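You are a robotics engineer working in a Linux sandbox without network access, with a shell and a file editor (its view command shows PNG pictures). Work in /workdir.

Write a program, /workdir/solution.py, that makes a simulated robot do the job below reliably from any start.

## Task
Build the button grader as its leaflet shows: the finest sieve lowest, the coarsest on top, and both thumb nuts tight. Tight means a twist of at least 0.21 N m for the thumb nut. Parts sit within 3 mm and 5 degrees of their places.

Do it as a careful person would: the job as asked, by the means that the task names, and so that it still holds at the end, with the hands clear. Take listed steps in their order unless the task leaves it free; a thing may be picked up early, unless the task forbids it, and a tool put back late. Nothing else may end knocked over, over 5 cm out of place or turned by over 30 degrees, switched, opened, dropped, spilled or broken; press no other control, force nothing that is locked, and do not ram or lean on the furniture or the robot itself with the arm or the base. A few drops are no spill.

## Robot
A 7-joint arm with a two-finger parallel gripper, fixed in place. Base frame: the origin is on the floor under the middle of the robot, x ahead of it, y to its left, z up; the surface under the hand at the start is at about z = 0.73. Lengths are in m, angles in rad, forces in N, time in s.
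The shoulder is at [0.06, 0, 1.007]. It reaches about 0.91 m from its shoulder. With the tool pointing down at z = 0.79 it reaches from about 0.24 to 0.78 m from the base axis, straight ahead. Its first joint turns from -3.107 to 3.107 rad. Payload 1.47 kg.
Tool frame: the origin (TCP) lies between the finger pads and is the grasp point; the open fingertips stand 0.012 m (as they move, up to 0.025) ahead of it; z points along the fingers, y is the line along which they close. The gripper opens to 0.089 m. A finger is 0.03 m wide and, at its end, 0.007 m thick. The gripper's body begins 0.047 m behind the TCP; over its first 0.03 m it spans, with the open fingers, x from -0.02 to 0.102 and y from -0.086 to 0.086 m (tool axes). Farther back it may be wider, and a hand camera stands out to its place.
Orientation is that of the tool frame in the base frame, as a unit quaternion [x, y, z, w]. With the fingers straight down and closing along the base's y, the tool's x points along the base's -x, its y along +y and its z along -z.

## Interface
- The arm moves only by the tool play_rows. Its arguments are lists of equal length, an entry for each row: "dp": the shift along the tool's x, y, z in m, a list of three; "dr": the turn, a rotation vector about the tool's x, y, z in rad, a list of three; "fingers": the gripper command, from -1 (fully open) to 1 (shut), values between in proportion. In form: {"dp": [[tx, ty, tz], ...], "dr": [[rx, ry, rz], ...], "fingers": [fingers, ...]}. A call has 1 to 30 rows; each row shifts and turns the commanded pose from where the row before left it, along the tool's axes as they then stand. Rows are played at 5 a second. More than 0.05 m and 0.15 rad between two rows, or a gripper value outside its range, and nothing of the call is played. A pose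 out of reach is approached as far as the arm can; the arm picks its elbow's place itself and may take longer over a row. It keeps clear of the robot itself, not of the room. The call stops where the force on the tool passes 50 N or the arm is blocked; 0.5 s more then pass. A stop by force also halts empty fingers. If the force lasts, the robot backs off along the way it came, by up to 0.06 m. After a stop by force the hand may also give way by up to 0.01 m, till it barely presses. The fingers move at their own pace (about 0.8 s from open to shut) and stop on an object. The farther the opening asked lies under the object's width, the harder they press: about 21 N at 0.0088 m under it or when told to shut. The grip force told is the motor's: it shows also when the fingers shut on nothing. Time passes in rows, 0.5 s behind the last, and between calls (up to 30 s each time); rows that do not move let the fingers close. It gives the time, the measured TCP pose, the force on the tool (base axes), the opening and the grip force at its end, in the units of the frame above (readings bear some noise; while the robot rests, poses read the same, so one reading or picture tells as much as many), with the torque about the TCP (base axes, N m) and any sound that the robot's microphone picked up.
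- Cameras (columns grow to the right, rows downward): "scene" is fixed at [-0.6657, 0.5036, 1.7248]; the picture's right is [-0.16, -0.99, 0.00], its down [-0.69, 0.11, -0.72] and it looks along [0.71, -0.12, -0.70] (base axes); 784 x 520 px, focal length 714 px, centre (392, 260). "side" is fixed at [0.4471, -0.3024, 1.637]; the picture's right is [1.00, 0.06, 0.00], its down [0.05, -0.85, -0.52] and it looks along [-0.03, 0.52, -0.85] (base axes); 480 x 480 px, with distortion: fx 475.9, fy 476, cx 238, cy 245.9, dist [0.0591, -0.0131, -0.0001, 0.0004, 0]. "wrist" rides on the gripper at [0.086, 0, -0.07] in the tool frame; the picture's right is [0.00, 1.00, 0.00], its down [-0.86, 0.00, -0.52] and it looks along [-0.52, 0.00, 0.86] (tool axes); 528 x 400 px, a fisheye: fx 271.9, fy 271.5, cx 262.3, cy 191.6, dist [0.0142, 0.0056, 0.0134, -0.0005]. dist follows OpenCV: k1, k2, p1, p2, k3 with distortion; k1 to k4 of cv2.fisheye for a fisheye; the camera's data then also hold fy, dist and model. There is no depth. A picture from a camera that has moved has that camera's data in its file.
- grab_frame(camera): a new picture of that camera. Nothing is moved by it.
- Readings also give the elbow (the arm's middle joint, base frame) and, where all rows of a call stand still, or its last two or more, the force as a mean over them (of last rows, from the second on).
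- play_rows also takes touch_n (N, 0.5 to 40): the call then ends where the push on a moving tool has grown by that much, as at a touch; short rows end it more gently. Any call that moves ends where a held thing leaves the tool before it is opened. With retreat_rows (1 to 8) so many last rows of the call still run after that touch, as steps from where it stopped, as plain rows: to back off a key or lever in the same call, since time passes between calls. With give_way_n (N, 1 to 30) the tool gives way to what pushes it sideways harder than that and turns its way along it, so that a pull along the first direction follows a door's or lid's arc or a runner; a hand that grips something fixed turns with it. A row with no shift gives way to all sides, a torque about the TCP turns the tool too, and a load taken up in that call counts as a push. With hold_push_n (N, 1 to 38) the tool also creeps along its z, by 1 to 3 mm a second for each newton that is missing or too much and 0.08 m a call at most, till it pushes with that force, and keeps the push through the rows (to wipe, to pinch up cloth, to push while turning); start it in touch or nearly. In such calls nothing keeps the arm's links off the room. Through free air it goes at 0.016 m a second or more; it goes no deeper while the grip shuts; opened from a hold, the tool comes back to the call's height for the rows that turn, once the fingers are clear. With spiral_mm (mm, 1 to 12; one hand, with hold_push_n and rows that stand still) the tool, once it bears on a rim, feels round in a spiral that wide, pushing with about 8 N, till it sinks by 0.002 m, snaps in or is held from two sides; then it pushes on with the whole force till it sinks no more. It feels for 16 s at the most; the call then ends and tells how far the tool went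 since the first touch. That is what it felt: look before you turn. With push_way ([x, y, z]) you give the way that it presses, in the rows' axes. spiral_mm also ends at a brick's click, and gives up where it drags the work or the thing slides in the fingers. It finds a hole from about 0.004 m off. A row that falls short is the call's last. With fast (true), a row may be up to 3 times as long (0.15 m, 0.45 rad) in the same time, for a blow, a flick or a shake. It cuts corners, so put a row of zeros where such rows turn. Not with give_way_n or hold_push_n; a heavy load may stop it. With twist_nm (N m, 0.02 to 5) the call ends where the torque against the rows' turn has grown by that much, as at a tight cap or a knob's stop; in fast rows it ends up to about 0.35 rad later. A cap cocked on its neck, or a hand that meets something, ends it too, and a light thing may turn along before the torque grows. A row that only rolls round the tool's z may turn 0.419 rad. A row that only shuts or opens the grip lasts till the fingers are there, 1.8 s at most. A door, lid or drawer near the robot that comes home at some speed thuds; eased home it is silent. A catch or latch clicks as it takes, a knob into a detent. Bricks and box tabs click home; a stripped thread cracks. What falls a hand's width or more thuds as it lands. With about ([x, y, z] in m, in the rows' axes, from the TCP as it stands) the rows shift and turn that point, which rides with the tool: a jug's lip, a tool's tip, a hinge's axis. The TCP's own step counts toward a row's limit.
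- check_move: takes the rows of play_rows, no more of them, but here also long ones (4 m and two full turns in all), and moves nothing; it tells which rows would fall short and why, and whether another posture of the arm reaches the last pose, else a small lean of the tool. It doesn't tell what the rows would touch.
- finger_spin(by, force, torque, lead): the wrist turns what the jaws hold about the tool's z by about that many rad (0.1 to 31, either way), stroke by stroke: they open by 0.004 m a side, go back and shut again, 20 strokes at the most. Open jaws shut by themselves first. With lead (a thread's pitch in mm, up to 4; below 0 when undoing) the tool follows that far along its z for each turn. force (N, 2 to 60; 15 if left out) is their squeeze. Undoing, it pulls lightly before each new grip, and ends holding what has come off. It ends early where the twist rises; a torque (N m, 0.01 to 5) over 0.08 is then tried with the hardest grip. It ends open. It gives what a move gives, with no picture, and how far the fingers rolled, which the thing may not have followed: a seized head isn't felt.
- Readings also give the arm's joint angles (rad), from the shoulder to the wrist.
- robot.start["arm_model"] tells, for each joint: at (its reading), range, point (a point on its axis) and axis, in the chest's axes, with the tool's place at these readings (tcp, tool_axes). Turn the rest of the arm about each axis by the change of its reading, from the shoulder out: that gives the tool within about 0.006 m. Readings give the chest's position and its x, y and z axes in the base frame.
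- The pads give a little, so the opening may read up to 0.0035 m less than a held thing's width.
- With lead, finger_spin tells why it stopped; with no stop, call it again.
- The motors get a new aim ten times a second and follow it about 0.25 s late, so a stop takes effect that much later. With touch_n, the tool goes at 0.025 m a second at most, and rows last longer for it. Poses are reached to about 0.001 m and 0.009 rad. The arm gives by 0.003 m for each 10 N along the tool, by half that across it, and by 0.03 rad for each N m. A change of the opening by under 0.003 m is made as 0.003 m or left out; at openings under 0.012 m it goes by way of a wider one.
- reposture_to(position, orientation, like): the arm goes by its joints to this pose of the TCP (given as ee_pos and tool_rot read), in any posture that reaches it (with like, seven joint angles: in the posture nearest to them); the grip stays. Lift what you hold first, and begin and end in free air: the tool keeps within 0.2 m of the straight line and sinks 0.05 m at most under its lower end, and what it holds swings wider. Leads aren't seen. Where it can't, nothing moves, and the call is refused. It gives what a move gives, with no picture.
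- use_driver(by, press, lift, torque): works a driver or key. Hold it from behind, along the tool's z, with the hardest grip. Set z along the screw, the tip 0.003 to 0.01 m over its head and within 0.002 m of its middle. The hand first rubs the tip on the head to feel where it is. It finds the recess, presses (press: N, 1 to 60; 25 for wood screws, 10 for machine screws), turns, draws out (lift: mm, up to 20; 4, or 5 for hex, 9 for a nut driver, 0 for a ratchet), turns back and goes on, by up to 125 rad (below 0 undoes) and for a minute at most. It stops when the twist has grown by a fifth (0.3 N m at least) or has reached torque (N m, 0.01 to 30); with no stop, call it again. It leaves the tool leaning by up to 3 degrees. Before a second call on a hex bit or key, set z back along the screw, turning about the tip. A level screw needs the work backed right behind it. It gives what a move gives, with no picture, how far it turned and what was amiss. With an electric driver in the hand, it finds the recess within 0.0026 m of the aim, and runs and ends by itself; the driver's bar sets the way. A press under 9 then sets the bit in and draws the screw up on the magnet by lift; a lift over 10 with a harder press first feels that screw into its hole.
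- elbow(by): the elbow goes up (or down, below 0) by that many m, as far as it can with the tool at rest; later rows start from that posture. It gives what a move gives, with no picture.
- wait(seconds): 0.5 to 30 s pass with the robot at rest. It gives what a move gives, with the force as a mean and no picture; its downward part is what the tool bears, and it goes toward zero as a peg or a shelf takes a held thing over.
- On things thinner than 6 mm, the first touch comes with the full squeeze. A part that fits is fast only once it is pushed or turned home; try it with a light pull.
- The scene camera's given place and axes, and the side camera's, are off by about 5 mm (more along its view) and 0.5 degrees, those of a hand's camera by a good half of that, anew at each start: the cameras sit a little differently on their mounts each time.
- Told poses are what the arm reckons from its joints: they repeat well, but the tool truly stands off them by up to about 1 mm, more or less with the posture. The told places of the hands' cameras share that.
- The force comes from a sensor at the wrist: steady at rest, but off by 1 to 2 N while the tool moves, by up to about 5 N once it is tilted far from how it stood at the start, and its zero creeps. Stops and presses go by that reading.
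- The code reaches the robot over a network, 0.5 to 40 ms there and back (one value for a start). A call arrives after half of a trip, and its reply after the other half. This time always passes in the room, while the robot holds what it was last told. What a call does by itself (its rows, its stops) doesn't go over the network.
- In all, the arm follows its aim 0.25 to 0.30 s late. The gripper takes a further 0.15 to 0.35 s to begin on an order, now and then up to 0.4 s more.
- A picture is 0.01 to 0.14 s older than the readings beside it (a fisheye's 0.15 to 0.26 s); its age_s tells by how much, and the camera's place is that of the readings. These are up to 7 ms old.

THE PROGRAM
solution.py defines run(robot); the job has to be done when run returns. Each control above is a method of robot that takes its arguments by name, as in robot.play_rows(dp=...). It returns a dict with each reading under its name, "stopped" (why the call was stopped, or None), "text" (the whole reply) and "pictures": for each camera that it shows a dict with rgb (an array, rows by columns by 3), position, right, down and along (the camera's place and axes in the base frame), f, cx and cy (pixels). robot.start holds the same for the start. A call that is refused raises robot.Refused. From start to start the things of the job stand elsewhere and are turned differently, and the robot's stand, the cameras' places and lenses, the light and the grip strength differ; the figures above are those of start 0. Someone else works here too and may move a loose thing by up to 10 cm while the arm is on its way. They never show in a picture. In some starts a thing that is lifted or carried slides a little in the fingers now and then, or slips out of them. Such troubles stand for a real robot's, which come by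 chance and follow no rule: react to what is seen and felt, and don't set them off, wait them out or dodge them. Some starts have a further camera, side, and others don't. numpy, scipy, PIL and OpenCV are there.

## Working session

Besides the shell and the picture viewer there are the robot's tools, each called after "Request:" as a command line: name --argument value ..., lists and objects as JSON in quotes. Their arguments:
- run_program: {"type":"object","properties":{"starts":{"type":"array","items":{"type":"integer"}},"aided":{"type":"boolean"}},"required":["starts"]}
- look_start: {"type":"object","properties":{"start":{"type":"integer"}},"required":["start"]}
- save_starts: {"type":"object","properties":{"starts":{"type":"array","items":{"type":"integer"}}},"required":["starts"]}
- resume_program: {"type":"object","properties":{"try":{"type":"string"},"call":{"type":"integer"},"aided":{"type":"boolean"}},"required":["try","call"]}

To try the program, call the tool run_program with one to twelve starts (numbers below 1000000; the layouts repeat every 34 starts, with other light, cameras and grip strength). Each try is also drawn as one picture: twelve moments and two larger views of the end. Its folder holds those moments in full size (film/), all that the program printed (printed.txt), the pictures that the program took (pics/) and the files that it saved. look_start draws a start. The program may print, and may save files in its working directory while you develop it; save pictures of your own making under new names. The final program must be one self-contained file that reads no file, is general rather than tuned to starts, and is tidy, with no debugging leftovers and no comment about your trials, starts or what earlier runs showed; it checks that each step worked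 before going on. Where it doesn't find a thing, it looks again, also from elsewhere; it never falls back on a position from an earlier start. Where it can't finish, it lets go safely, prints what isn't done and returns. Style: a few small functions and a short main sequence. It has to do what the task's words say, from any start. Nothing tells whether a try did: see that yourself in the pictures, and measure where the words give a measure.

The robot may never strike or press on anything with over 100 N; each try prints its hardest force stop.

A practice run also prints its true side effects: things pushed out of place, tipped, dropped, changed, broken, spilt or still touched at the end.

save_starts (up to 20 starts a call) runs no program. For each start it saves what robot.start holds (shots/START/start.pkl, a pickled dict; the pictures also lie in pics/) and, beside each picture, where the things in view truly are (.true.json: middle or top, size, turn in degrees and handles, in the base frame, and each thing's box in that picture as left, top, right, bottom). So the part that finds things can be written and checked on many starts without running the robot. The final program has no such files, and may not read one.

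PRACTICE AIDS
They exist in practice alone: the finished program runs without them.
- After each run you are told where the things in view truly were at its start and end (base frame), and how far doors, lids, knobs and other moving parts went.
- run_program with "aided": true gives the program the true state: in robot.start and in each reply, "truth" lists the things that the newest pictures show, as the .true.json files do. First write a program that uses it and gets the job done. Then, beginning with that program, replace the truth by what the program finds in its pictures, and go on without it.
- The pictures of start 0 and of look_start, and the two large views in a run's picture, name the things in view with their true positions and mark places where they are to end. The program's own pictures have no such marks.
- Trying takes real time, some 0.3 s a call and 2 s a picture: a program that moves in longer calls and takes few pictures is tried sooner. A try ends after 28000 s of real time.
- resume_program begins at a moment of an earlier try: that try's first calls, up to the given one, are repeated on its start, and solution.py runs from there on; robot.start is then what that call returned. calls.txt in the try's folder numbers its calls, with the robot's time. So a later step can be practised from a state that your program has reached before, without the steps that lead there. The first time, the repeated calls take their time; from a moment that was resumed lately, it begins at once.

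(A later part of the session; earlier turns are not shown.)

```bash
cd /workdir; cat src/p6_handle.py
```

```text
# ---------------------------------------------------------------- taking and placing

THREAD = 7.3 * MM  # a thumb nut's way from the start of its thread to the collar
HOME = 2.5 * MM  # a part that stops lower than this over its seat has gone home
TWIST = 0.3  # N m, where 0.21 counts as tight
PADS = pose(0.018 * Z)  # where shut fingers hold a thing, in the tool frame
WIDTH = {SIEVE: 5.4 * MM, PAN: 5.4 * MM, COVER: 31 * MM, BAR: 26 * MM, COLLAR: 22 * MM, NUT: 29.5 * MM}


def grasps(shape):
    """Grips on a part, and the hand's pose while the fingers close: a ring tips up into a hand that leans to reach it."""
    if shape in (SIEVE, PAN):
        point, choices = (0, -47.3, -2), (TURNS, [0, 180], [0, 10, 18, 26], [0], [0], [0])
    elif shape is COVER:
        point, choices = (0, 0, 0), (TURNS, [0], [0], [0, -12, 12], [0], [0, -3])
    elif shape is BAR:
        point, choices = (0, 0, -4), ([0, np.pi], [0], [0], [0], [0, -20, 20], [0, -3])
    else:
        point, choices = (0, 0, 3 * (shape is NUT)), (TURNS, [0], [0], np.arange(-170, 180, 10), [-8, -4, 0, 4, 8], [-1, 1, 3, 5, 8])
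    turn, flip, lean, pitch, aside, depth = grid(*choices).T
    tips = spin(turn) @ pose(np.multiply(point, MM))
    hand = tool(flip * DEG, pitch * DEG) @ pose(np.stack([-aside * MM, 0 * aside, depth * MM - fingertip(WIDTH[shape])], 1))
    return tips @ hand, tips @ spin(lean * DEG, X) @ hand


def pad_contact(shape, grips):
    """The share of a small part's widest flank that lies on the finger pads."""
    x, _, z = np.moveaxis(moved(inv(grips), np.outer(np.linspace(*shape.tubes[0, 2:4], 15), Z)), -1, 0)
    return ((abs(x) < 13.5 * MM) & (z < fingertip(WIDTH[shape]) - MM)).mean(-1)


def standing(shape, grips):
    """To put a part down: the hand's lean, the part's tilt at that, the TCP's height, and how far the part then falls."""
    wanted = np.arctan2(-grips[..., 2, 0], -grips[..., 2, 2])
    lean = np.clip(wanted, -60 * DEG, 25 * DEG)
    spheres = hand_spheres(WIDTH[shape] + 0.01)
    part = -moved(tool(0, lean) @ inv(grips), shape.points)[..., 2].min(-1)
    hand = MM - (moved(tool(0, lean), spheres[:, :3])[..., 2] - spheres[:, 3]).min(-1)
    return lean, abs(wanted - lean), np.maximum(part, hand), np.maximum(hand - part, 0)


def square(shape, grips):
    """Whether a part sits straight and deep enough in the fingers to go on the grader."""
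    return (tilt(grips) > 165 * DEG) & (moved(inv(grips), shape.points)[..., 2].min(-1) < fingertip(WIDTH[shape]) - 4 * MM)


def approach(part):
    """How far in front of its seat the part stops for a look; rings go between the posts, and the bar would hide them."""
    return [0.125, 0] if part.shape in (PAN, SIEVE, COVER) else [0.085] if part.shape is BAR else [0]


def seat_turns(bench, part, grip):
    """The turns about the part's axis at which the hand can put it on the grader, best first."""
    turns = TURNS[:1] if part.keyed else TURNS[::12] if part.shape is BAR else TURNS
    hands = bench.base.pose @ part.seat @ spin(turns) @ grip
    spheres, above = hand_spheres(WIDTH[part.shape] + 0.02), lifted(hands, part.entry + 0.02)
    room = np.minimum(bench.clearance(above, spheres, [part]), bench.clearance(lifted(hands, 0.015), spheres, [part]))
    front = pose(-approach(part)[0] * bench.base.pose[:3, 1]) @ above
    good = reachable(np.array([hands, above, front])).all(0) & (room > 10 * MM) & square(part.shape, grip)
    behind = at(inv(bench.base.pose) @ hands)[:, 1] / 0.05
    return turns[good][np.argsort((abs(attitude(hands)[1]) / 3 + behind)[good])]


def plan_grasp(bench, part):
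    """Grasps that are free and in reach, best first, as (grip, hand, opening); one that can't go on the grader stands it up."""
    shape, (grips, closing) = part.shape, grasps(part.shape)
    hands = part.pose @ closing
    if shape is COLLAR:
        grips, hands = np.vstack([grips, grips]), np.vstack([hands, part.pose @ spin(np.pi, Y) @ closing])
    contact = pad_contact(shape, grips) if shape.size < 0.03 else np.ones(len(grips))
    good = (tilt(hands) > 115 * DEG) & (contact > 0.45) & reachable(hands) & reachable(lifted(hands, 0.05))
    grips, hands, contact = grips[good], hands[good], contact[good]
    _, askew, _, fall = standing(shape, grips)
    cost = (np.pi - tilt(hands)) * 2 + abs(attitude(hands)[1]) * 0.3 - 3 * contact + askew * 5 + fall * 600
    cost += 10 * ~square(shape, grips) + (np.pi - tilt(grips)) + 40 * abs(at(inv(grips))[:, 0]) + RANDOM.uniform(0, part.tries / 4, len(cost))
    options = []
    for slack in 0.02, 0.007:
        opening = WIDTH[shape] + slack
        spheres = np.vstack([hand_spheres(opening), hand_spheres(WIDTH[shape])[:30]])
        gap = bench.clearance(hands, spheres, [part])
        room = bench.clearance(hands @ pose(-0.015 * Z), spheres, [part])
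        total = cost + 2 * ramp(gap, 3 * MM, MM) + 2 * ramp(room, 15 * MM, 3 * MM) + 1.5 * (slack < 0.01)
        options += [(total[k], grips[k], hands[k], opening) for k in np.flatnonzero((gap > 1.2 * MM) & (room > 3 * MM))]
    options = sorted(options, key=lambda option: option[0])[:100]
    if part.keyed:
        options.sort(key=lambda option: not len(seat_turns(bench, part, option[1])))
    return [option[1:] for option in options]


def close_on(bench, part):
    """Goes to the part, checks that it is still there, and shuts the fingers on it."""
    arm, options = bench.arm, plan_grasp(bench, part)[:12]
    if not options:
        raise Trouble("there is no room to take it")
    arm.grip(WIDTH[part.shape] + 0.03)
    grip, hand, opening = options[travel(bench, [hand @ pose(-0.055 * Z) for _, hand, _ in options])]
    pictures, screens, spread = [arm.picture()], bench.screens([part]), np.array([2 * MM, 2 * MM, 0.5 * MM, 0, 0, 0])
    found = search(part.shape, part.colour, [part.pose], spread, pictures, screens, rounds=6, coarse=2.0)
    if quality(part.shape, part.colour, found, pictures, screens) < 0.7 * CLEAR[part.shape]:
        raise Trouble("it has moved")
    shift = pose(at(polish([(part.shape, ALONE)], found, spread / 4, pictures, screens)) - at(part.pose))
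    hand, part.pose = shift @ hand, shift @ part.pose
    arm.grip(opening)
    if not arm.move(hand @ pose(-0.025 * Z), 0.015) or not arm.move(hand, 0.005, touch_n=5):
        if norm(at(arm.hand) - at(hand)) > 3 * MM:
            raise Trouble("the fingers met something")
    missed = pose(at(arm.hand) - at(hand))
    arm.grip(0)
    bench.held, bench.grip = part, grip @ pose((inv(hand) @ missed @ hand)[:3, 3] * [1, 0, 1])
    if not holding(bench):
        part.not_at.append(at(part.pose))
        raise Trouble("the fingers didn't get it")


def holding(bench):
    return bench.held is not None and bench.arm.fingers == 1 and abs(bench.arm.opening - WIDTH[bench.held.shape]) < 3.5 * MM


def measure_grip(bench, picture):
    """Where the held part sits in the fingers now; it may have slid along them or downward."""
    part, shape, pads = bench.held, bench.held.shape, bench.arm.hand @ PADS
    if not holding(bench):
        raise Trouble("it slipped out of the fingers")
    offset = inv(bench.grip @ PADS)
    spread = np.array([1.5 if shape.size > 0.03 else 0.3, 0.7, 1, 0.3 / shape.size, 1 / shape.size, 0.3 / shape.size]) * MM
    slides = pose(np.multiply.outer(np.arange(-2, 19, 1.5) * MM, [pads[:3, 2], -Z]).reshape(-1, 3)) @ pads
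    found = search(shape, part.colour, slides, spread, [picture], (), 9, 2.0, offset)
    if quality(shape, part.colour, found @ offset, [picture]) < 0.7 * CLEAR[shape]:
        raise Trouble("it sits askew in the fingers")
    found = polish([(shape, offset)], found, spread / 2, [picture]) @ offset
    if part.keyed:
        found = found @ spin(mesh_turn(found, [picture]))
    bench.grip = inv(found) @ bench.arm.hand


def pick(bench, part):
    arm = bench.arm
    close_on(bench, part)
    arm.ease(lifted(arm.aim, 0.04 + (part.entry if on_stud(bench, part) else 0)))
    measure_grip(bench, arm.picture())


def let_go(bench):
    """Opens the fingers a little and draws the hand back."""
    arm, part = bench.arm, bench.held
    if part:
        part.pose, bench.held = arm.hand @ inv(bench.grip), None
        arm.grip(WIDTH[part.shape] + 0.014)
    arm.move(arm.aim @ pose(-0.015 * Z), 0.008)
    arm.move(lifted(arm.aim, 0.04), 0.02)


def set_down(bench):
    """Stands the held part on a free spot of the board, as upright as the hand can lean."""
    arm, part = bench.arm, bench.held
    lean, _, height, _ = standing(part.shape, bench.grip)
    spots = bench.board.pose @ pose(grid(np.arange(-0.36, 0.37, 0.03), np.arange(-0.09, 0.1, 0.03), [BOARD.boxes[0, 3]]))
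    room = np.min([thing.shape.distance(moved(inv(thing.pose), at(spots) + 0.008 * Z)) for thing in bench.things([bench.board])], 0)
    spots, room = (values[room > part.shape.size + 0.015] for values in (spots, room))
    number, turn = grid(np.arange(len(spots)), TURNS).T
    number, hands = number.astype(int), tool(turn, lean)
    middle = at(hands @ inv(bench.grip)) * [1, 1, 0]
    hands = pose(at(spots)[number] - middle + Z * height) @ hands
    cost = norm(at(hands) - at(arm.aim), axis=1) * 3 + abs(attitude(hands)[1]) / 2 + 4 * ramp(room[number] - part.shape.size, 0.06, 0.015)
    cost += 10 * ramp(norm(at(hands) - SHOULDER, axis=1), 0.65, 0.75)
    good = reachable(hands) & (bench.clearance(hands, bench.load(), [bench.board]) > 8 * MM)
    hands = hands[good][np.argsort(cost[good])][::3]
    hand = hands[travel(bench, lifted(hands, 0.025))]
    arm.move(lifted(hand, -6 * MM), 0.004, touch_n=3)
    let_go(bench)


def lower(bench, part, turn):
    """Lowers the held part onto its seat by touch; where it lands on a rim, it is tried a little to each side."""
    arm, start = bench.arm, THREAD if part.shape is NUT else 0
    seat, rim = lifted(bench.base.pose @ part.seat @ spin(turn), start), part.entry - start
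    ways = [(seat @ spin(angle * DEG))[:3, 0] * far for far in (1.3 * MM, 2.6 * MM) for angle in (0, 180, 60, 240, 120, 300)]

    def left():
        return (arm.hand - seat @ bench.grip)[2, 3]

    for shift in [0 * X, *ways]:
        arm.trim(pose(shift + (rim + 4 * MM) * Z) @ seat @ bench.grip)
        arm.play([arm.aim] * 2)
        calm = arm.rub()
        arm.move(lifted(arm.aim, -left() - 3 * MM), 0.003, touch_n=3)
        if holding(bench) and left() > rim - 3 * MM and part.shape is BAR:
            arm.press(3, 30, wiggle=3 * MM)
        elif holding(bench) and left() > rim - 3 * MM and part.shape in (COLLAR, NUT):
            arm.press(4, 2, spiral_mm=4)
        for count in range(25 if part.shape in (BAR, COLLAR) else 2):
            if holding(bench) and HOME < left() < rim - 3 * MM:
                arm.peck(left() + 3 * MM, calm) if part.shape in (BAR, COLLAR) else arm.press(6 + 4 * count, 20)
        if left() > HOME or not holding(bench):
            measure_grip(bench, arm.picture())
        if left() <= HOME:
            return
        arm.move(lifted(arm.aim, rim + 4 * MM - left()), 0.005)
    raise Trouble("it doesn't go onto its seat")


def put_on(bench, part, turn):
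    """Brings the held part over its seat and lowers it."""
    arm = bench.arm
    for front in approach(part):
        travel(bench, [bench.base.pose @ pose([0, -front, part.entry + 0.014]) @ part.seat @ spin(turn) @ bench.grip])
        picture = arm.picture()
        measure_grip(bench, picture)
        find_grader(bench, [picture])
    lower(bench, part, turn)


def tighten(bench):
    """Takes the held nut squarely from above, and spins it down till it resists with the twist asked for."""
    arm, nut = bench.arm, at(bench.arm.hand @ inv(bench.grip))
    bench.grip = tool(attitude(arm.aim)[1] + bearing(at(arm.aim)) - np.pi, 0, Z * 0.0205)
    start = pose(nut) @ bench.grip
    arm.grip(WIDTH[NUT] + 0.012)
    arm.trim(start)
    for _ in range(8):
        arm.spin(by=25, force=15, torque=TWIST, lead=1.25)
        if arm.state["stopped"] or start[2, 3] - arm.hand[2, 3] > THREAD + 4 * MM:
            break
    if "torque" not in (arm.state["stopped"] or ""):
        raise Trouble(arm.state["stopped"] or "it spins without getting tight")


def on_stud(bench, part):
    """Whether the part is threaded on its stud, however far down."""
    off = at(inv(bench.base.pose @ part.seat) @ part.pose)
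    return part.shape in (BAR, COLLAR, NUT) and norm(off[:2]) < 5 * MM and off[2] < part.entry - 3 * MM and tilt(part.pose) < 30 * DEG


def seated(bench, part):
    off = inv(bench.base.pose @ part.seat) @ part.pose
    turned = part.keyed and abs(np.arctan2(off[1, 0], off[0, 0])) > 4 * DEG
    if part.shape in (BAR, COLLAR, NUT):
        return on_stud(bench, part) and abs(off[2, 3]) < 3.5 * MM
    return norm(at(off)[:2]) < 2.7 * MM and abs(off[2, 3]) < 2.7 * MM and tilt(off) < 2.5 * DEG and not turned


def confirm(bench, part):
    """One more picture, with the hand drawn back, shows whether the part has stayed where the fingers left it."""
    pictures, screens, spread = [bench.arm.picture()], bench.screens([part]), freedom(part.shape, 2 * MM)
    if on_stud(bench, part):
        part.pose, spread = level(part.pose), spread * [1, 1, 0, 0, 0, 1]
    found = search(part.shape, part.colour, [part.pose], spread, pictures, screens, 8, 2.0)
    found = polish([(part.shape, ALONE)], found, spread / 2, pictures, screens)
    part.pose = found @ spin(mesh_turn(found, pictures)) if part.keyed else found
    find_grader(bench, pictures)
    return quality(part.shape, part.colour, part.pose, pictures, screens) > 0.7 * CLEAR[part.shape] and seated(bench, part)


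def recover(bench):
    """Frees the hand: a part that it still holds is put down on the board, or else right below."""
    arm, part = bench.arm, bench.held
    if holding(bench):
        try:
            return set_down(bench)
        except Trouble:
            if holding(bench):
                arm.move(lifted(arm.aim, -0.3), 0.005, touch_n=4)
    if part or arm.aim[2, 3] < 0.85:
        let_go(bench)
    if part and part.shape is not BAR and not on_stud(bench, part):
        part.pose = None


def attempt(bench, part):
    """One go at a part; tells whether it is on its seat afterwards."""
    locate(bench, part)
    if part.shape is NUT and on_stud(bench, part):
        close_on(bench, part)
    elif seated(bench, part):
        return True
    else:
        pick(bench, part)
        turns = seat_turns(bench, part, bench.grip)
        if not len(turns):
            set_down(bench)
            return False
        put_on(bench, part, turns[0])
    if part.shape is NUT:
        tighten(bench)
    let_go(bench)
    return confirm(bench, part)


def install(bench, part):
    for part.tries in range(12):
        try:
            if attempt(bench, part):
                part.placed = True
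                return
        except Trouble as trouble:
            print(f"{part.name}: {trouble}")
            recover(bench)
    raise Lost("it can't be brought to its seat")


def run(robot):
    bench = Bench(robot)
    try:
        get_bearings(bench)
        for part in bench.parts:
            install(bench, part)
            print(f"{part.name}: in place")
    except (Trouble, Lost) as reason:
        print(f"Stopped, as {reason}. Not done:", ", ".join(part.name for part in bench.parts if not part.placed))
    bench.arm.move(lifted(bench.arm.aim, max(1.06 - bench.arm.aim[2, 3], 0.01)))
```

```bash
cd /workdir/dev; cat build.py dbg.py drop.py lg.sh mkres.py ed.py; python build.py; wc /workdir/solution.py; tail -20 /workdir/solution.py
```

```text
import sys,glob
parts=sorted(glob.glob('/workdir/src/p[0-9]*.py'))
s=''.join(open(p).read() for p in parts)
for extra in sys.argv[1:]: s+='\n\n'+open(extra).read()
open('/workdir/solution.py','w').write(s.rstrip()+'\n')
print(len(s.splitlines()),'lines')
import pickle,time,sys,traceback,builtins
np.set_printoptions(suppress=True,linewidth=220,precision=1)
SHOTS=[]; TAG=['']; TRUTH={'last':[]}; CALLS=[0]; BENCH=[None]; T0=time.process_time()
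def vec(T): return np.r_[at(T)/MM,Rotation.from_matrix(T[:3,:3]).as_rotvec()/DEG]
def log(*a):
    with open('log.txt','a') as f: builtins.print(f"[c{CALLS[0]} p{len(SHOTS)} cpu{time.process_time()-T0:.0f}]",*a,file=f)
def print(*a):
    log('PRINT',*a)
    if 'in place' not in str(a[0]): builtins.print(*a)
def _picture(self):
    g=self.robot.grab_frame(camera='wrist'); g['tag']=TAG[0] or sys._getframe(1).f_code.co_name; g['state']={k:v for k,v in self.state.items() if k not in('pictures','truth')}
    g['fix']=Picture.correction; g['balance']=Picture.balance; b=BENCH[0]
    if b: g['world']={'things':[(t.name,t.pose,t.placed) for t in [b.base,b.board,b.leaflet,*b.rests,*b.parts]],'held':b.held.name if b.held else None,'grip':b.grip}
    with open('shots.pkl','ab') as f: pickle.dump(g,f)
    SHOTS.append(g['tag'])
    p=Picture(g['pictures']['wrist'],self.hand,self.opening); p.truth=g.get('truth',[]); p.number=len(SHOTS)-1; TRUTH['last']=p.truth
    return p
Arm.picture=_picture
class Spy:
    def __init__(s,r): s.r=r; s.start=r.start; s.Refused=r.Refused
    def __getattr__(s,n):
        f=getattr(s.r,n)
        def g(**k):
            o=f(**k); CALLS[0]+=1
            if n=='check_move':
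                if o.get('would fall short'): log('  short',str(o.get('would fall short'))[:150])
            elif n!='grab_frame' and (o.get('stopped') or k.get('touch_n',6)!=6 or 'hold_push_n' in k or n!='play_rows' or 'twist_nm' in k):
                log('  ',n[:4],k.get('touch_n',''),'stop:',str(o.get('stopped')).replace('the force on the tool changed by as much as was asked','TOUCH').split('; the commanded')[0].replace('stopped in ',''),'pos',np.array(o['ee_pos'])/MM,'F',np.array(o['ft_force']),'Mz %.3f'%o['moment'][2],'w %.1f'%(o['width']/MM),'t',o['time_s'],o.get('sound',''))
            return o
        return g
def tname(p): return {'cover':'sieve cover','base':'grader base'}.get(p.name,'spacer collar' if p.shape is COLLAR else 'thumb nut' if p.shape is NUT else p.name)
def err(part,T):
    if T is None: return 'None'
    xs=[x for x in TRUTH['last'] if x['name']==tname(part)]
    s=f"at {at(T)/MM} tilt {tilt(T)/DEG:.1f} yaw {np.arctan2(level(T)[1,0],level(T)[0,0])/DEG:.1f}"
    if not xs: return s
    x=min(xs,key=lambda x:norm(at(T)-x['centre']))
    return s+f" | err {(at(T)-x['centre'])/MM} ttilt {x.get('tilt')} tyaw {x['yaw']}"
def spy(name,after):
    f=globals().get(name)
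    if f is None: return
    def g(*a,**k):
        try: r=f(*a,**k)
        except Trouble as e: log(name,'TROUBLE',e); raise
        log(name,after(r,*a)); return r
    globals()[name]=g
def _held(b): return f"{b.held.name} {err(b.held,b.arm.hand@inv(b.grip))} part-in-hand {vec(pose(at(inv(b.grip))))[:3]} lean {180-tilt(b.grip)/DEG:.1f} w {b.arm.opening/MM:.1f}"
def _off(b,p):
    return '' if p.pose is None else vec(inv(b.base.pose@p.seat)@p.pose)
spy('calibrate',lambda r,b:f"fix {vec(Picture.correction)} leaflet {b.leaflet.pose is not None}")
spy('survey',lambda r,b,*a:'\n'+'\n'.join(f"      {p.name} {err(p,p.pose)}" for p in b.parts if not p.placed))
spy('examine',lambda r,b,p,*a:f"{p.name} {err(p,p.pose)}")
spy('close_on',lambda r,b,*a:_held(b)+f" hand lean {180-tilt(b.arm.hand)/DEG:.0f}")
spy('measure_grip',lambda r,b,*a:_held(b))
spy('find_grader',lambda r,b,*a:err(b.base,b.base.pose))
spy('confirm',lambda r,b,p,*a:f"{p.name} {r} off {_off(b,p)} {err(p,p.pose)}")
spy('set_down',lambda r,*a:''); spy('lower',lambda r,*a:''); spy('tighten',lambda r,*a:''); spy('recover',lambda r,*a:'')
spy('label_turn',lambda r,*a:r)
_q=quality
def quality(shape,colour,*a,**k):
    r=_q(shape,colour,*a,**k); log('     q',sys._getframe(1).f_code.co_name,colour,'%.2f'%r); return r
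_Bench=Bench
def Bench(robot): BENCH[0]=_Bench(robot); return BENCH[0]
_run=run
def run(robot):
    try: _run(Spy(robot))
    except Exception: log(traceback.format_exc()); builtins.print(traceback.format_exc()[-900:])
    b=BENCH[0]; builtins.print('placed',sum(p.placed for p in b.parts),'calls',CALLS[0],'pics',len(SHOTS),'cpu %.0f'%(time.process_time()-T0),'t',b.arm.state['time_s'])
DROPPED=set(); _travel=travel; DR=[None]
def travel(bench,goals):
    part,arm=bench.held,bench.arm
    if DR[0] is None: DR[0]=np.random.default_rng(int(abs(arm.robot.start['ee_pos'][0])*1e5))
    if part and part.name not in DROPPED and sys._getframe(1).f_code.co_name=='put_on':
        DROPPED.add(part.name)
        rows=plan_way(bench,goals[0])
        if rows is not None and DR[0].random()<(1 if part.shape in(BAR,PAN,COVER) else 0.5):
            k=int(DR[0].integers(2,min(len(rows),27))); rows=np.array([*rows,*[rows[-1]]*4])[:k+3]
            r=arm.rows(rows); r['fingers'][k-2:]=[float(1-(WIDTH[part.shape]+.008)/.0444)]*(len(rows)-k+2)
            arm.state=arm.call('play_rows',**r); arm.aim=arm.hand; arm.grip(0)
            raise Trouble(f"FORCED DROP at {at(arm.hand)/MM} row {k}")
    return _travel(bench,goals)
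#!/bin/bash
# lg.sh RUN [pattern-from] : condensed log
grep -v "find_grader\|label_turn\|recover\|in place\|     q " /workdir/runs/$1/log.txt | sed 's/  */ /g; s/\[ /[/g' | cut -c1-${W:-190} | awk -v p="${2:-.}" '$0~p{f=1} f' | head -${N:-70}
"""mkres.py RUN PIC body.py : solution.py that restores the bench as it was at that picture and runs body(bench)."""
import sys,subprocess
from tv import *
run,k,body=sys.argv[1],int(sys.argv[2]),sys.argv[3]
s=shots(run)[k]; L=lambda T:None if T is None else np.array(T).tolist()
w=s['world']
open('res_tmp.py','w').write(f'''
def restored(robot):
    b=Bench(robot); Picture.correction=np.array({L(s['fix'])}); Picture.balance=np.float32({L(s['balance'])})
    for t,(n,T,pl) in zip([b.base,b.board,b.leaflet,*b.rests,*b.parts],{[(n,L(T),pl) for n,T,pl in w['things']]}):
        t.pose,t.placed=None if T is None else np.array(T),pl
        if n=={w['held']!r}: b.held=t; b.arm.fingers=1.0; b.grip=np.array({L(w['grip'])})
    return b
'''+open(body).read()+'''
def run(robot): body(restored(robot))
''')
subprocess.run(['python','build.py','res_tmp.py','dbg.py'])
import sys
def sub(f,a,b):
    p='/workdir/src/'+f; import glob; p=glob.glob(p+'*')[0]; s=open(p).read()
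    assert s.count(a)==1,(f,s.count(a),a[:60])
    open(p,'w').write(s.replace(a,b))
def func(f,name,new):
    import glob,re
    p=glob.glob('/workdir/src/'+f+'*')[0]; s=open(p).read()
    m=re.search(r'^def '+name+r'\(.*?(?=^\S|\Z)',s,re.S|re.M); assert m,name
    tail='\n\n' if new else ''
    open(p,'w').write(s[:m.start()]+(new.strip('\n')+'\n' if new else '')+tail+s[m.end():])
1209 lines
 1209  8371 63428 /workdir/solution.py
        try:
            if attempt(bench, part):
                part.placed = True
                return
        except Trouble as trouble:
            print(f"{part.name}: {trouble}")
            recover(bench)
    raise Lost("it can't be brought to its seat")


def run(robot):
    bench = Bench(robot)
    try:
        get_bearings(bench)
        for part in bench.parts:
            install(bench, part)
            print(f"{part.name}: in place")
    except (Trouble, Lost) as reason:
        print(f"Stopped, as {reason}. Not done:", ", ".join(part.name for part in bench.parts if not part.placed))
    bench.arm.move(lifted(bench.arm.aim, max(1.06 - bench.arm.aim[2, 3], 0.01)))
```

Request:
run_program --starts '[1000,1001,1002,1003,1004,1005,1006,1007,1008,1009]'

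```text
start 1000: the program ran to its end; ended at 1165 s after 508 calls; force stops 0; side effects: none; picture: runs/038_start1000/film.png
truly, at the start (base frame, m): catch pan middle [0.704, 0.11, 0.753], turned -45.0 degrees; blue sieve middle [0.198, 0.314, 0.753], turned 122.0 degrees; green sieve middle [0.608, 0.205, 0.753], turned -45.0 degrees; yellow sieve middle [0.251, 0.562, 0.753], turned -45.0 degrees; orange sieve middle [0.465, 0.076, 0.753], turned -40.0 degrees; red sieve middle [0.346, 0.467, 0.753], turned -45.0 degrees; sieve cover middle [0.148, 0.46, 0.753], turned -45.0 degrees; clamp bar middle [0.35, 0.209, 0.758], turned -45.0 degrees; spacer collar middle [0.685, -0.083, 0.741], turned -127.0 degrees; spacer collar middle [0.574, -0.085, 0.747], turned 115.0 degrees; thumb nut middle [0.734, -0.035, 0.74], turned 95.0 degrees; thumb nut middle [0.577, -0.021, 0.749], turned -46.0 degrees
truly, at the end (base frame, m): catch pan middle [0.46, 0.318, 0.769], turned 78.0 degrees; blue sieve middle [0.46, 0.319, 0.79], turned -45.0 degrees; green sieve middle [0.459, 0.318, 0.811], turned -45.0 degrees; yellow sieve middle [0.46, 0.318, 0.832], turned -45.0 degrees; orange sieve middle [0.459, 0.318, 0.853], turned -44.0 degrees; red sieve middle [0.46, 0.318, 0.874], turned -46.0 degrees; sieve cover middle [0.46, 0.318, 0.895], turned -78.0 degrees; clamp bar middle [0.46, 0.318, 0.917], turned -45.0 degrees; spacer collar middle [0.512, 0.265, 0.932], turned -56.0 degrees; spacer collar middle [0.407, 0.37, 0.932], turned 161.0 degrees; thumb nut middle [0.407, 0.37, 0.95], turned 159.0 degrees; thumb nut middle [0.512, 0.266, 0.95], turned -38.0 degrees; grader base middle [0.459, 0.318, 0.846], turned -45.0 degrees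; grader board middle [0.424, 0.283, 0.74], turned -45.0 degrees; button grader leaflet middle [0.589, 0.535, 0.863], turned -40.0 degrees
catch pan: in place
blue sieve: in place
green sieve: in place
yellow sieve: stopped in row 4: the held thing left the tool; the commanded pose is now the measured one
yellow sieve: in place
orange sieve: in place
red sieve: in place
cover: in place
clamp bar: in place
right collar: in place
left collar: in place
right thumb nut: in place
left thumb nut: in place

start 1001: the program ran to its end; ended at 1338 s after 669 calls; force stops 0; side effects: none; picture: runs/038_start1001/film.png
truly, at the start (base frame, m): catch pan middle [0.671, 0.161, 0.753], turned 128.0 degrees; blue sieve middle [0.163, 0.419, 0.753], turned 140.0 degrees; green sieve middle [0.537, 0.276, 0.753], turned -45.0 degrees; yellow sieve middle [0.18, 0.633, 0.753], turned -45.0 degrees; orange sieve middle [0.438, 0.2, 0.753], turned 46.0 degrees; red sieve middle [0.276, 0.537, 0.753], turned -45.0 degrees; sieve cover middle [0.019, 0.531, 0.753], turned -67.0 degrees; clamp bar middle [0.279, 0.279, 0.758], turned -45.0 degrees; spacer collar middle [0.711, 0.264, 0.738], turned -15.0 degrees; spacer collar middle [0.661, 0.284, 0.743], turned -109.0 degrees; thumb nut middle [0.504, 0.045, 0.749], turned -163.0 degrees; thumb nut middle [0.653, 0.017, 0.74], turned 43.0 degrees; grader board middle [0.354, 0.354, 0.74], turned -45.0 degrees; grader base middle [0.389, 0.389, 0.846], turned -45.0 degrees
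truly, at the end (base frame, m): catch pan middle [0.389, 0.389, 0.769], turned -113.0 degrees; blue sieve middle [0.389, 0.389, 0.79], turned -45.0 degrees; green sieve middle [0.389, 0.389, 0.811], turned -44.0 degrees; yellow sieve middle [0.389, 0.389, 0.832], turned -44.0 degrees; orange sieve middle [0.388, 0.389, 0.853], turned -44.0 degrees; red sieve middle [0.388, 0.39, 0.874], turned -45.0 degrees; sieve cover middle [0.389, 0.39, 0.895], turned -112.0 degrees; clamp bar middle [0.389, 0.389, 0.917], turned -45.0 degrees; spacer collar middle [0.441, 0.337, 0.932], turned 0.0 degrees; spacer collar middle [0.337, 0.441, 0.932], turned -73.0 degrees; thumb nut middle [0.337, 0.441, 0.95], turned -125.0 degrees; thumb nut middle [0.441, 0.337, 0.95], turned 94.0 degrees; grader base middle [0.389, 0.389, 0.846], turned -45.0 degrees; grader board middle [0.354, 0.354, 0.74], turned -45.0 degrees; button grader leaflet middle [0.577, 0.592, 0.863], turned -40.0 degrees
catch pan: in place
blue sieve: in place
green sieve: in place
yellow sieve: in place
orange sieve: in place
red sieve: in place
cover: in place
clamp bar: in place
right collar: in place
left collar: it isn't where it was seen; looking again
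left collar: in place
right thumb nut: in place
left thumb nut: in place

start 1002: the program ran to its end; ended at 1130 s after 512 calls; force stops 0; side effects: none; picture: runs/038_start1002/film.png
truly, at the start (base frame, m): catch pan middle [0.647, -0.509, 0.753], turned 116.0 degrees; blue sieve middle [0.378, 0.039, 0.753], turned 167.0 degrees; green sieve middle [0.575, -0.335, 0.753], turned -90.0 degrees; yellow sieve middle [0.575, 0.17, 0.753], turned -90.0 degrees; orange sieve middle [0.43, -0.335, 0.753], turned -90.0 degrees; red sieve middle [0.575, 0.035, 0.753], turned -90.0 degrees; sieve cover middle [0.408, 0.186, 0.753], turned 54.0 degrees; clamp bar middle [0.395, -0.15, 0.758], turned -90.0 degrees; spacer collar middle [0.361, -0.582, 0.742], turned 108.0 degrees; spacer collar middle [0.409, -0.593, 0.738], turned 166.0 degrees; thumb nut middle [0.543, -0.495, 0.749], turned 32.0 degrees; thumb nut middle [0.478, -0.519, 0.749], turned -101.0 degrees; grader base middle [0.55, -0.15, 0.846], turned -90.0 degrees; grader board middle [0.5, -0.15, 0.74], turned -90.0 degrees; button grader leaflet middle [0.808, -0.201, 0.863], turned -99.0 degrees
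truly, at the end (base frame, m): catch pan middle [0.55, -0.149, 0.769], turned 116.0 degrees; blue sieve middle [0.55, -0.15, 0.79], turned -88.0 degrees; green sieve middle [0.55, -0.15, 0.811], turned -90.0 degrees; yellow sieve middle [0.55, -0.151, 0.832], turned -90.0 degrees; orange sieve middle [0.55, -0.15, 0.853], turned -90.0 degrees; red sieve middle [0.55, -0.15, 0.874], turned -90.0 degrees; sieve cover middle [0.55, -0.15, 0.895], turned 9.0 degrees; clamp bar middle [0.55, -0.15, 0.917], turned -90.0 degrees; spacer collar middle [0.55, -0.076, 0.932], turned 179.0 degrees; spacer collar middle [0.55, -0.223, 0.932], turned -160.0 degrees; thumb nut middle [0.55, -0.076, 0.95], turned 41.0 degrees; thumb nut middle [0.55, -0.224, 0.95], turned -108.0 degrees; grader base middle [0.55, -0.15, 0.846], turned -90.0 degrees; grader board middle [0.5, -0.15, 0.74], turned -90.0 degrees; button grader leaflet middle [0.808, -0.201, 0.863], turned -99.0 degrees
catch pan: in place
blue sieve: in place
green sieve: in place
yellow sieve: in place
orange sieve: in place
red sieve: in place
cover: in place
clamp bar: in place
right collar: in place
left collar: in place
right thumb nut: in place
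left thumb nut: in place

start 1003: the program ran to its end; ended at 1149 s after 500 calls; force stops 0; side effects: none; picture: runs/038_start1003/film.png
truly, at the start (base frame, m): catch pan middle [0.813, 0.042, 0.753], turned -30.0 degrees; blue sieve middle [0.245, 0.327, 0.753], turned 43.0 degrees; green sieve middle [0.643, 0.17, 0.753], turned -45.0 degrees; yellow sieve middle [0.286, 0.527, 0.753], turned -45.0 degrees; orange sieve middle [0.541, 0.067, 0.753], turned -45.0 degrees; red sieve middle [0.382, 0.431, 0.753], turned -45.0 degrees; sieve cover middle [0.137, 0.447, 0.753], turned -106.0 degrees; clamp bar middle [0.385, 0.173, 0.758], turned -45.0 degrees; spacer collar middle [0.708, -0.087, 0.747], turned 28.0 degrees; spacer collar middle [0.654, 0.045, 0.747], turned -9.0 degrees; thumb nut middle [0.742, 0.13, 0.749], turned -93.0 degrees; thumb nut middle [0.612, -0.095, 0.749], turned -59.0 degrees; grader base middle [0.495, 0.283, 0.846], turned -45.0 degrees; grader board middle [0.46, 0.247, 0.74], turned -45.0 degrees; button grader leaflet middle [0.662, 0.481, 0.863], turned -38.0 degrees
truly, at the end (base frame, m): catch pan middle [0.495, 0.283, 0.769], turned 30.0 degrees; blue sieve middle [0.495, 0.283, 0.79], turned -44.0 degrees; green sieve middle [0.495, 0.283, 0.811], turned -45.0 degrees; yellow sieve middle [0.495, 0.282, 0.832], turned -45.0 degrees; orange sieve middle [0.495, 0.282, 0.853], turned -45.0 degrees; red sieve middle [0.495, 0.283, 0.874], turned -45.0 degrees; sieve cover middle [0.495, 0.283, 0.895], turned -152.0 degrees; clamp bar middle [0.495, 0.283, 0.917], turned -45.0 degrees; spacer collar middle [0.547, 0.231, 0.932], turned 55.0 degrees; spacer collar middle [0.443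, 0.335, 0.932], turned 32.0 degrees; thumb nut middle [0.547, 0.23, 0.95], turned -98.0 degrees; thumb nut middle [0.443, 0.335, 0.95], turned -24.0 degrees; grader base middle [0.495, 0.283, 0.846], turned -45.0 degrees; grader board middle [0.46, 0.247, 0.74], turned -45.0 degrees; button grader leaflet middle [0.662, 0.481, 0.863], turned -38.0 degrees
catch pan: in place
blue sieve: in place
green sieve: in place
yellow sieve: in place
orange sieve: in place
red sieve: in place
cover: in place
clamp bar: in place
right collar: in place
left collar: in place
right thumb nut: in place
left thumb nut: in place

start 1004: the program ran to its end; ended at 1103 s after 501 calls; force stops 0; side effects: none; picture: runs/038_start1004/film.png
truly, at the start (base frame, m): catch pan middle [0.799, 0.215, 0.753], turned 154.0 degrees; blue sieve middle [0.264, 0.382, 0.753], turned -81.0 degrees; green sieve middle [0.679, 0.276, 0.753], turned -45.0 degrees; yellow sieve middle [0.322, 0.633, 0.753], turned -45.0 degrees; orange sieve middle [0.576, 0.173, 0.753], turned -45.0 degrees; red sieve middle [0.417, 0.537, 0.753], turned -45.0 degrees; sieve cover middle [0.158, 0.515, 0.753], turned -179.0 degrees; clamp bar middle [0.421, 0.279, 0.758], turned -45.0 degrees; spacer collar middle [0.641, -0.008, 0.747], turned 47.0 degrees; spacer collar middle [0.697, -0.017, 0.747], turned -88.0 degrees; thumb nut middle [0.663, 0.078, 0.749], turned -140.0 degrees; thumb nut middle [0.768, 0.058, 0.749], turned -17.0 degrees; grader board middle [0.495, 0.354, 0.74], turned -45.0 degrees
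truly, at the end (base frame, m): catch pan middle [0.53, 0.389, 0.769], turned 137.0 degrees; blue sieve middle [0.53, 0.389, 0.79], turned -45.0 degrees; green sieve middle [0.53, 0.389, 0.811], turned -45.0 degrees; yellow sieve middle [0.53, 0.389, 0.832], turned -46.0 degrees; orange sieve middle [0.53, 0.388, 0.853], turned -45.0 degrees; red sieve middle [0.53, 0.389, 0.874], turned -46.0 degrees; sieve cover middle [0.531, 0.389, 0.895], turned 151.0 degrees; clamp bar middle [0.531, 0.389, 0.917], turned -45.0 degrees; spacer collar middle [0.583, 0.337, 0.932], turned 76.0 degrees; spacer collar middle [0.478, 0.441, 0.932], turned -47.0 degrees; thumb nut middle [0.478, 0.441, 0.95], turned -118.0 degrees; thumb nut middle [0.583, 0.336, 0.95], turned -10.0 degrees; grader base middle [0.53, 0.389, 0.846], turned -45.0 degrees; grader board middle [0.495, 0.354, 0.74], turned -45.0 degrees; button grader leaflet middle [0.758, 0.56, 0.863], turned -35.0 degrees
catch pan: in place
blue sieve: in place
green sieve: in place
yellow sieve: in place
orange sieve: in place
red sieve: in place
cover: in place
clamp bar: in place
right collar: in place
left collar: in place
right thumb nut: in place
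left thumb nut: in place

start 1005: the program ran to its end; ended at 1147 s after 498 calls; force stops 0; side effects: none; picture: runs/038_start1005/film.png
truly, at the start (base frame, m): catch pan middle [0.5, -0.383, 0.751], turned 101.0 degrees; blue sieve middle [0.338, 0.256, 0.753], turned -114.0 degrees; green sieve middle [0.553, -0.155, 0.753], turned -2.0 degrees; yellow sieve middle [0.525, 0.37, 0.753], turned -90.0 degrees; orange sieve middle [0.337, -0.138, 0.753], turned 87.0 degrees; red sieve middle [0.525, 0.235, 0.753], turned -90.0 degrees; sieve cover middle [0.388, 0.419, 0.753], turned 142.0 degrees; clamp bar middle [0.345, 0.05, 0.758], turned -90.0 degrees; spacer collar middle [0.406, -0.393, 0.741], turned 3.0 degrees; spacer collar middle [0.414, -0.35, 0.747], turned -178.0 degrees; thumb nut middle [0.321, -0.262, 0.749], turned -179.0 degrees; thumb nut middle [0.316, -0.33, 0.749], turned -29.0 degrees; grader base middle [0.5, 0.05, 0.846], turned -90.0 degrees; grader board middle [0.45, 0.05, 0.74], turned -90.0 degrees; button grader leaflet middle [0.739, -0.045, 0.863], turned -88.0 degrees
truly, at the end (base frame, m): catch pan middle [0.5, 0.051, 0.769], turned -152.0 degrees; blue sieve middle [0.5, 0.05, 0.79], turned -90.0 degrees; green sieve middle [0.5, 0.049, 0.811], turned -90.0 degrees; yellow sieve middle [0.5, 0.05, 0.832], turned -90.0 degrees; orange sieve middle [0.5, 0.05, 0.853], turned -90.0 degrees; red sieve middle [0.5, 0.051, 0.874], turned -90.0 degrees; sieve cover middle [0.5, 0.05, 0.895], turned 97.0 degrees; clamp bar middle [0.5, 0.05, 0.917], turned -90.0 degrees; spacer collar middle [0.5, -0.024, 0.932], turned 152.0 degrees; spacer collar middle [0.5, 0.123, 0.932], turned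 -115.0 degrees; thumb nut middle [0.5, 0.124, 0.95], turned -140.0 degrees; thumb nut middle [0.5, -0.024, 0.95], turned -7.0 degrees; grader base middle [0.5, 0.05, 0.846], turned -90.0 degrees; grader board middle [0.45, 0.05, 0.74], turned -90.0 degrees; button grader leaflet middle [0.739, -0.045, 0.863], turned -88.0 degrees
catch pan: in place
blue sieve: in place
green sieve: in place
yellow sieve: in place
orange sieve: in place
red sieve: in place
cover: in place
clamp bar: in place
right collar: in place
left collar: in place
right thumb nut: in place
left thumb nut: in place

start 1006: the program ran to its end; ended at 1357 s after 648 calls; force stops 0; side effects: none; picture: runs/038_start1006/film.png
truly, at the start (base frame, m): catch pan middle [0.565, -0.401, 0.753], turned 75.0 degrees; blue sieve middle [0.43, 0.135, 0.753], turned -90.0 degrees; green sieve middle [0.575, -0.235, 0.753], turned -90.0 degrees; yellow sieve middle [0.487, 0.271, 0.753], turned -177.0 degrees; orange sieve middle [0.386, -0.246, 0.753], turned 158.0 degrees; red sieve middle [0.575, 0.135, 0.753], turned -90.0 degrees; sieve cover middle [0.364, 0.255, 0.753], turned -1.0 degrees; clamp bar middle [0.395, -0.05, 0.758], turned -90.0 degrees; spacer collar middle [0.682, -0.388, 0.741], turned 88.0 degrees; spacer collar middle [0.378, -0.416, 0.747], turned -6.0 degrees; thumb nut middle [0.447, -0.346, 0.749], turned 155.0 degrees; thumb nut middle [0.409, -0.498, 0.74], turned -151.0 degrees; grader base middle [0.55, -0.05, 0.846], turned -90.0 degrees; grader board middle [0.5, -0.05, 0.74], turned -90.0 degrees; button grader leaflet middle [0.789, -0.131, 0.863], turned -88.0 degrees
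truly, at the end (base frame, m): catch pan middle [0.55, -0.05, 0.769], turned 30.0 degrees; blue sieve middle [0.55, -0.05, 0.79], turned -91.0 degrees; green sieve middle [0.55, -0.05, 0.811], turned -90.0 degrees; yellow sieve middle [0.549, -0.05, 0.832], turned -91.0 degrees; orange sieve middle [0.549, -0.05, 0.853], turned -90.0 degrees; red sieve middle [0.549, -0.05, 0.874], turned -90.0 degrees; sieve cover middle [0.55, -0.05, 0.895], turned -46.0 degrees; clamp bar middle [0.55, -0.049, 0.917], turned -90.0 degrees; spacer collar middle [0.549, -0.124, 0.932], turned 154.0 degrees; spacer collar middle [0.55, 0.024, 0.932], turned 35.0 degrees; thumb nut middle [0.55, 0.024, 0.95], turned 159.0 degrees; thumb nut middle [0.55, -0.124, 0.95], turned -107.0 degrees; grader base middle [0.55, -0.05, 0.846], turned -90.0 degrees; grader board middle [0.5, -0.05, 0.74], turned -90.0 degrees; button grader leaflet middle [0.789, -0.131, 0.863], turned -88.0 degrees
catch pan: in place
blue sieve: in place
green sieve: in place
yellow sieve: in place
orange sieve: in place
red sieve: in place
cover: in place
clamp bar: in place
right collar: stopped in row 8: the held thing left the tool; the commanded pose is now the measured one
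right collar: stopped in row 18: the held thing left the tool; the commanded pose is now the measured one
right collar: in place
left collar: stopped in row 7: the held thing left the tool; the commanded pose is now the measured one
left collar: in place
right thumb nut: in place
left thumb nut: in place

start 1007: the program ran to its end; ended at 1125 s after 502 calls; force stops 0; side effects: none; picture: runs/038_start1007/film.png
truly, at the start (base frame, m): catch pan middle [0.656, 0.022, 0.75], turned 46.0 degrees; blue sieve middle [0.133, 0.371, 0.753], turned -48.0 degrees; green sieve middle [0.537, 0.276, 0.753], turned -45.0 degrees; yellow sieve middle [0.18, 0.633, 0.753], turned -45.0 degrees; orange sieve middle [0.373, 0.127, 0.753], turned 49.0 degrees; red sieve middle [0.276, 0.537, 0.753], turned -45.0 degrees; sieve cover middle [0.026, 0.552, 0.753], turned -103.0 degrees; clamp bar middle [0.279, 0.279, 0.758], turned -45.0 degrees; spacer collar middle [0.601, 0.105, 0.747], turned -27.0 degrees; spacer collar middle [0.667, 0.204, 0.747], turned 55.0 degrees; thumb nut middle [0.52, -0.031, 0.749], turned -146.0 degrees; thumb nut middle [0.701, 0.108, 0.749], turned 73.0 degrees; grader board middle [0.354, 0.354, 0.74], turned -45.0 degrees; grader base middle [0.389, 0.389, 0.846], turned -45.0 degrees
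truly, at the end (base frame, m): catch pan middle [0.389, 0.389, 0.769], turned 168.0 degrees; blue sieve middle [0.388, 0.389, 0.79], turned -45.0 degrees; green sieve middle [0.388, 0.39, 0.811], turned -45.0 degrees; yellow sieve middle [0.388, 0.39, 0.832], turned -44.0 degrees; orange sieve middle [0.387, 0.389, 0.853], turned -45.0 degrees; red sieve middle [0.388, 0.389, 0.874], turned -45.0 degrees; sieve cover middle [0.388, 0.389, 0.895], turned -148.0 degrees; clamp bar middle [0.389, 0.389, 0.917], turned -45.0 degrees; spacer collar middle [0.441, 0.337, 0.932], turned 2.0 degrees; spacer collar middle [0.337, 0.441, 0.932], turned 102.0 degrees; thumb nut middle [0.441, 0.337, 0.95], turned -120.0 degrees; thumb nut middle [0.337, 0.441, 0.95], turned 101.0 degrees; grader base middle [0.389, 0.389, 0.846], turned -45.0 degrees; grader board middle [0.354, 0.354, 0.74], turned -45.0 degrees; button grader leaflet middle [0.624, 0.502, 0.863], turned -52.0 degrees
catch pan: in place
blue sieve: in place
green sieve: in place
yellow sieve: in place
orange sieve: in place
red sieve: in place
cover: in place
clamp bar: in place
right collar: in place
left collar: it has moved
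left collar: it isn't where it was seen; looking again
left collar: in place
right thumb nut: in place
left thumb nut: in place

start 1008: the program ran to its end; ended at 1144 s after 500 calls; force stops 0; side effects: none; picture: runs/038_start1008/film.png
truly, at the start (base frame, m): catch pan middle [0.695, 0.25, 0.752], turned 61.0 degrees; blue sieve middle [0.135, 0.409, 0.753], turned -34.0 degrees; green sieve middle [0.537, 0.276, 0.753], turned -45.0 degrees; yellow sieve middle [0.18, 0.633, 0.753], turned -45.0 degrees; orange sieve middle [0.39, 0.168, 0.753], turned -139.0 degrees; red sieve middle [0.276, 0.537, 0.753], turned -45.0 degrees; sieve cover middle [0.028, 0.525, 0.753], turned 104.0 degrees; clamp bar middle [0.279, 0.279, 0.758], turned -45.0 degrees; spacer collar middle [0.598, 0.008, 0.747], turned 89.0 degrees; spacer collar middle [0.491, 0.08, 0.747], turned 9.0 degrees; thumb nut middle [0.676, 0.057, 0.744], turned -132.0 degrees; thumb nut middle [0.542, 0.142, 0.749], turned 152.0 degrees
truly, at the end (base frame, m): catch pan middle [0.39, 0.39, 0.769], turned 45.0 degrees; blue sieve middle [0.39, 0.389, 0.79], turned -44.0 degrees; green sieve middle [0.39, 0.388, 0.811], turned -45.0 degrees; yellow sieve middle [0.39, 0.389, 0.832], turned -45.0 degrees; orange sieve middle [0.39, 0.389, 0.853], turned -44.0 degrees; red sieve middle [0.39, 0.389, 0.874], turned -45.0 degrees; sieve cover middle [0.39, 0.389, 0.895], turned 59.0 degrees; clamp bar middle [0.389, 0.39, 0.917], turned -45.0 degrees; spacer collar middle [0.442, 0.337, 0.932], turned 137.0 degrees; spacer collar middle [0.337, 0.441, 0.932], turned 51.0 degrees; thumb nut middle [0.441, 0.337, 0.95], turned -94.0 degrees; thumb nut middle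 [0.337, 0.441, 0.95], turned 176.0 degrees; grader base middle [0.389, 0.389, 0.846], turned -45.0 degrees; grader board middle [0.354, 0.354, 0.74], turned -45.0 degrees; button grader leaflet middle [0.589, 0.579, 0.863], turned -46.0 degrees
catch pan: in place
blue sieve: in place
green sieve: in place
yellow sieve: in place
orange sieve: in place
red sieve: in place
cover: in place
clamp bar: in place
right collar: in place
left collar: in place
right thumb nut: in place
left thumb nut: in place

start 1009: the program ran to its end; ended at 1283 s after 513 calls; force stops 0; side effects: none; picture: runs/038_start1009/film.png
truly, at the start (base frame, m): catch pan middle [0.721, 0.204, 0.753], turned -40.0 degrees; blue sieve middle [0.173, 0.506, 0.753], turned -45.0 degrees; green sieve middle [0.537, 0.346, 0.753], turned -45.0 degrees; yellow sieve middle [0.18, 0.704, 0.753], turned -45.0 degrees; orange sieve middle [0.435, 0.244, 0.753], turned -45.0 degrees; red sieve middle [0.276, 0.608, 0.753], turned -45.0 degrees; sieve cover middle [-0.006, 0.567, 0.753], turned 18.0 degrees; clamp bar middle [0.279, 0.35, 0.758], turned -45.0 degrees; spacer collar middle [0.61, 0.161, 0.747], turned 50.0 degrees; spacer collar middle [0.675, 0.36, 0.738], turned -145.0 degrees; thumb nut middle [0.628, 0.089, 0.743], turned -70.0 degrees; thumb nut middle [0.707, 0.312, 0.742], turned 124.0 degrees
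truly, at the end (base frame, m): catch pan middle [0.389, 0.46, 0.769], turned -101.0 degrees; blue sieve middle [0.389, 0.46, 0.79], turned -46.0 degrees; green sieve middle [0.389, 0.46, 0.811], turned -45.0 degrees; yellow sieve middle [0.389, 0.46, 0.832], turned -44.0 degrees; orange sieve middle [0.389, 0.459, 0.853], turned -45.0 degrees; red sieve middle [0.389, 0.459, 0.874], turned -45.0 degrees; sieve cover middle [0.388, 0.46, 0.895], turned -12.0 degrees; clamp bar middle [0.389, 0.46, 0.917], turned -45.0 degrees; spacer collar middle [0.336, 0.512, 0.932], turned 93.0 degrees; spacer collar middle [0.441, 0.408, 0.932], turned -144.0 degrees; thumb nut middle [0.441, 0.407, 0.95], turned -3.0 degrees; thumb nut middle [0.337, 0.512, 0.95], turned 111.0 degrees; grader base middle [0.389, 0.46, 0.846], turned -45.0 degrees; grader board middle [0.354, 0.424, 0.74], turned -45.0 degrees; button grader leaflet middle [0.464, 0.724, 0.863], turned -47.0 degrees
catch pan: in place
blue sieve: in place
green sieve: in place
yellow sieve: in place
orange sieve: in place
red sieve: in place
cover: in place
clamp bar: in place
right collar: in place
left collar: in place
right thumb nut: no free way
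right thumb nut: in place
left thumb nut: in place
```

View /workdir/runs/038_start1006/film.png

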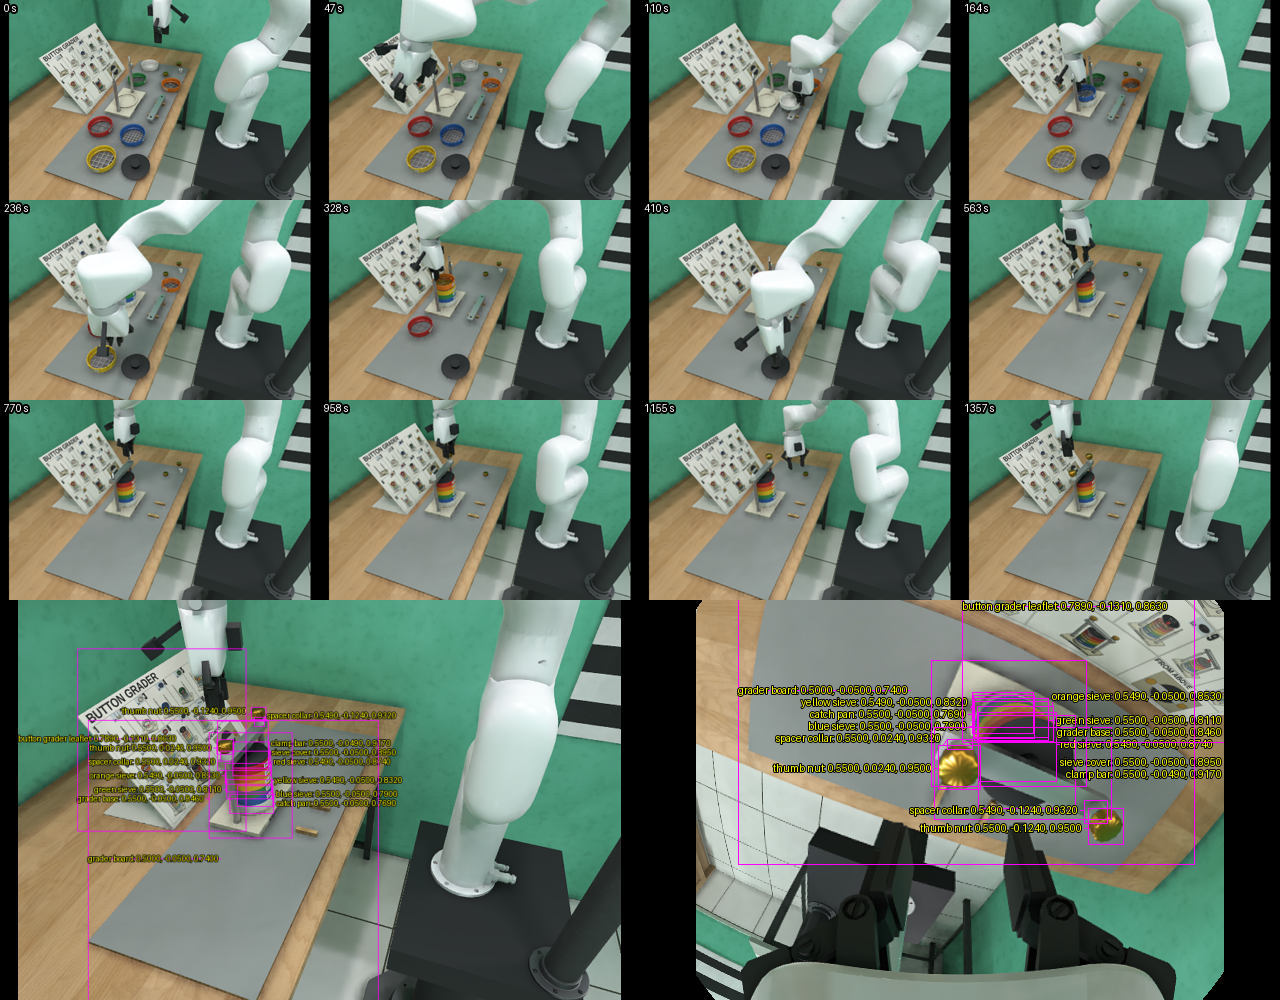

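```bash
cp /workdir/solution.py /workdir/dev/solution_v038.py; cp -r /workdir/src /workdir/dev/src_v038; ls /workdir/runs/038_start1006; grep -n -i "left the tool\|spin" /workdir/runs/038_start1006/calls.txt | cut -c1-250 | head -20; df -h /workdir | tail -1
```

```text
calls.txt
film
film.png
pics
printed.txt
solution.py
603:603 1027.9 s finger_spin
604:604 1091.7 s finger_spin
605:605 1128.3 s finger_spin
641:641 1254.7 s finger_spin
642:642 1316.2 s finger_spin
643:643 1351.3 s finger_spin
/dev/vda        252G  8.6G   73G  11% /
```

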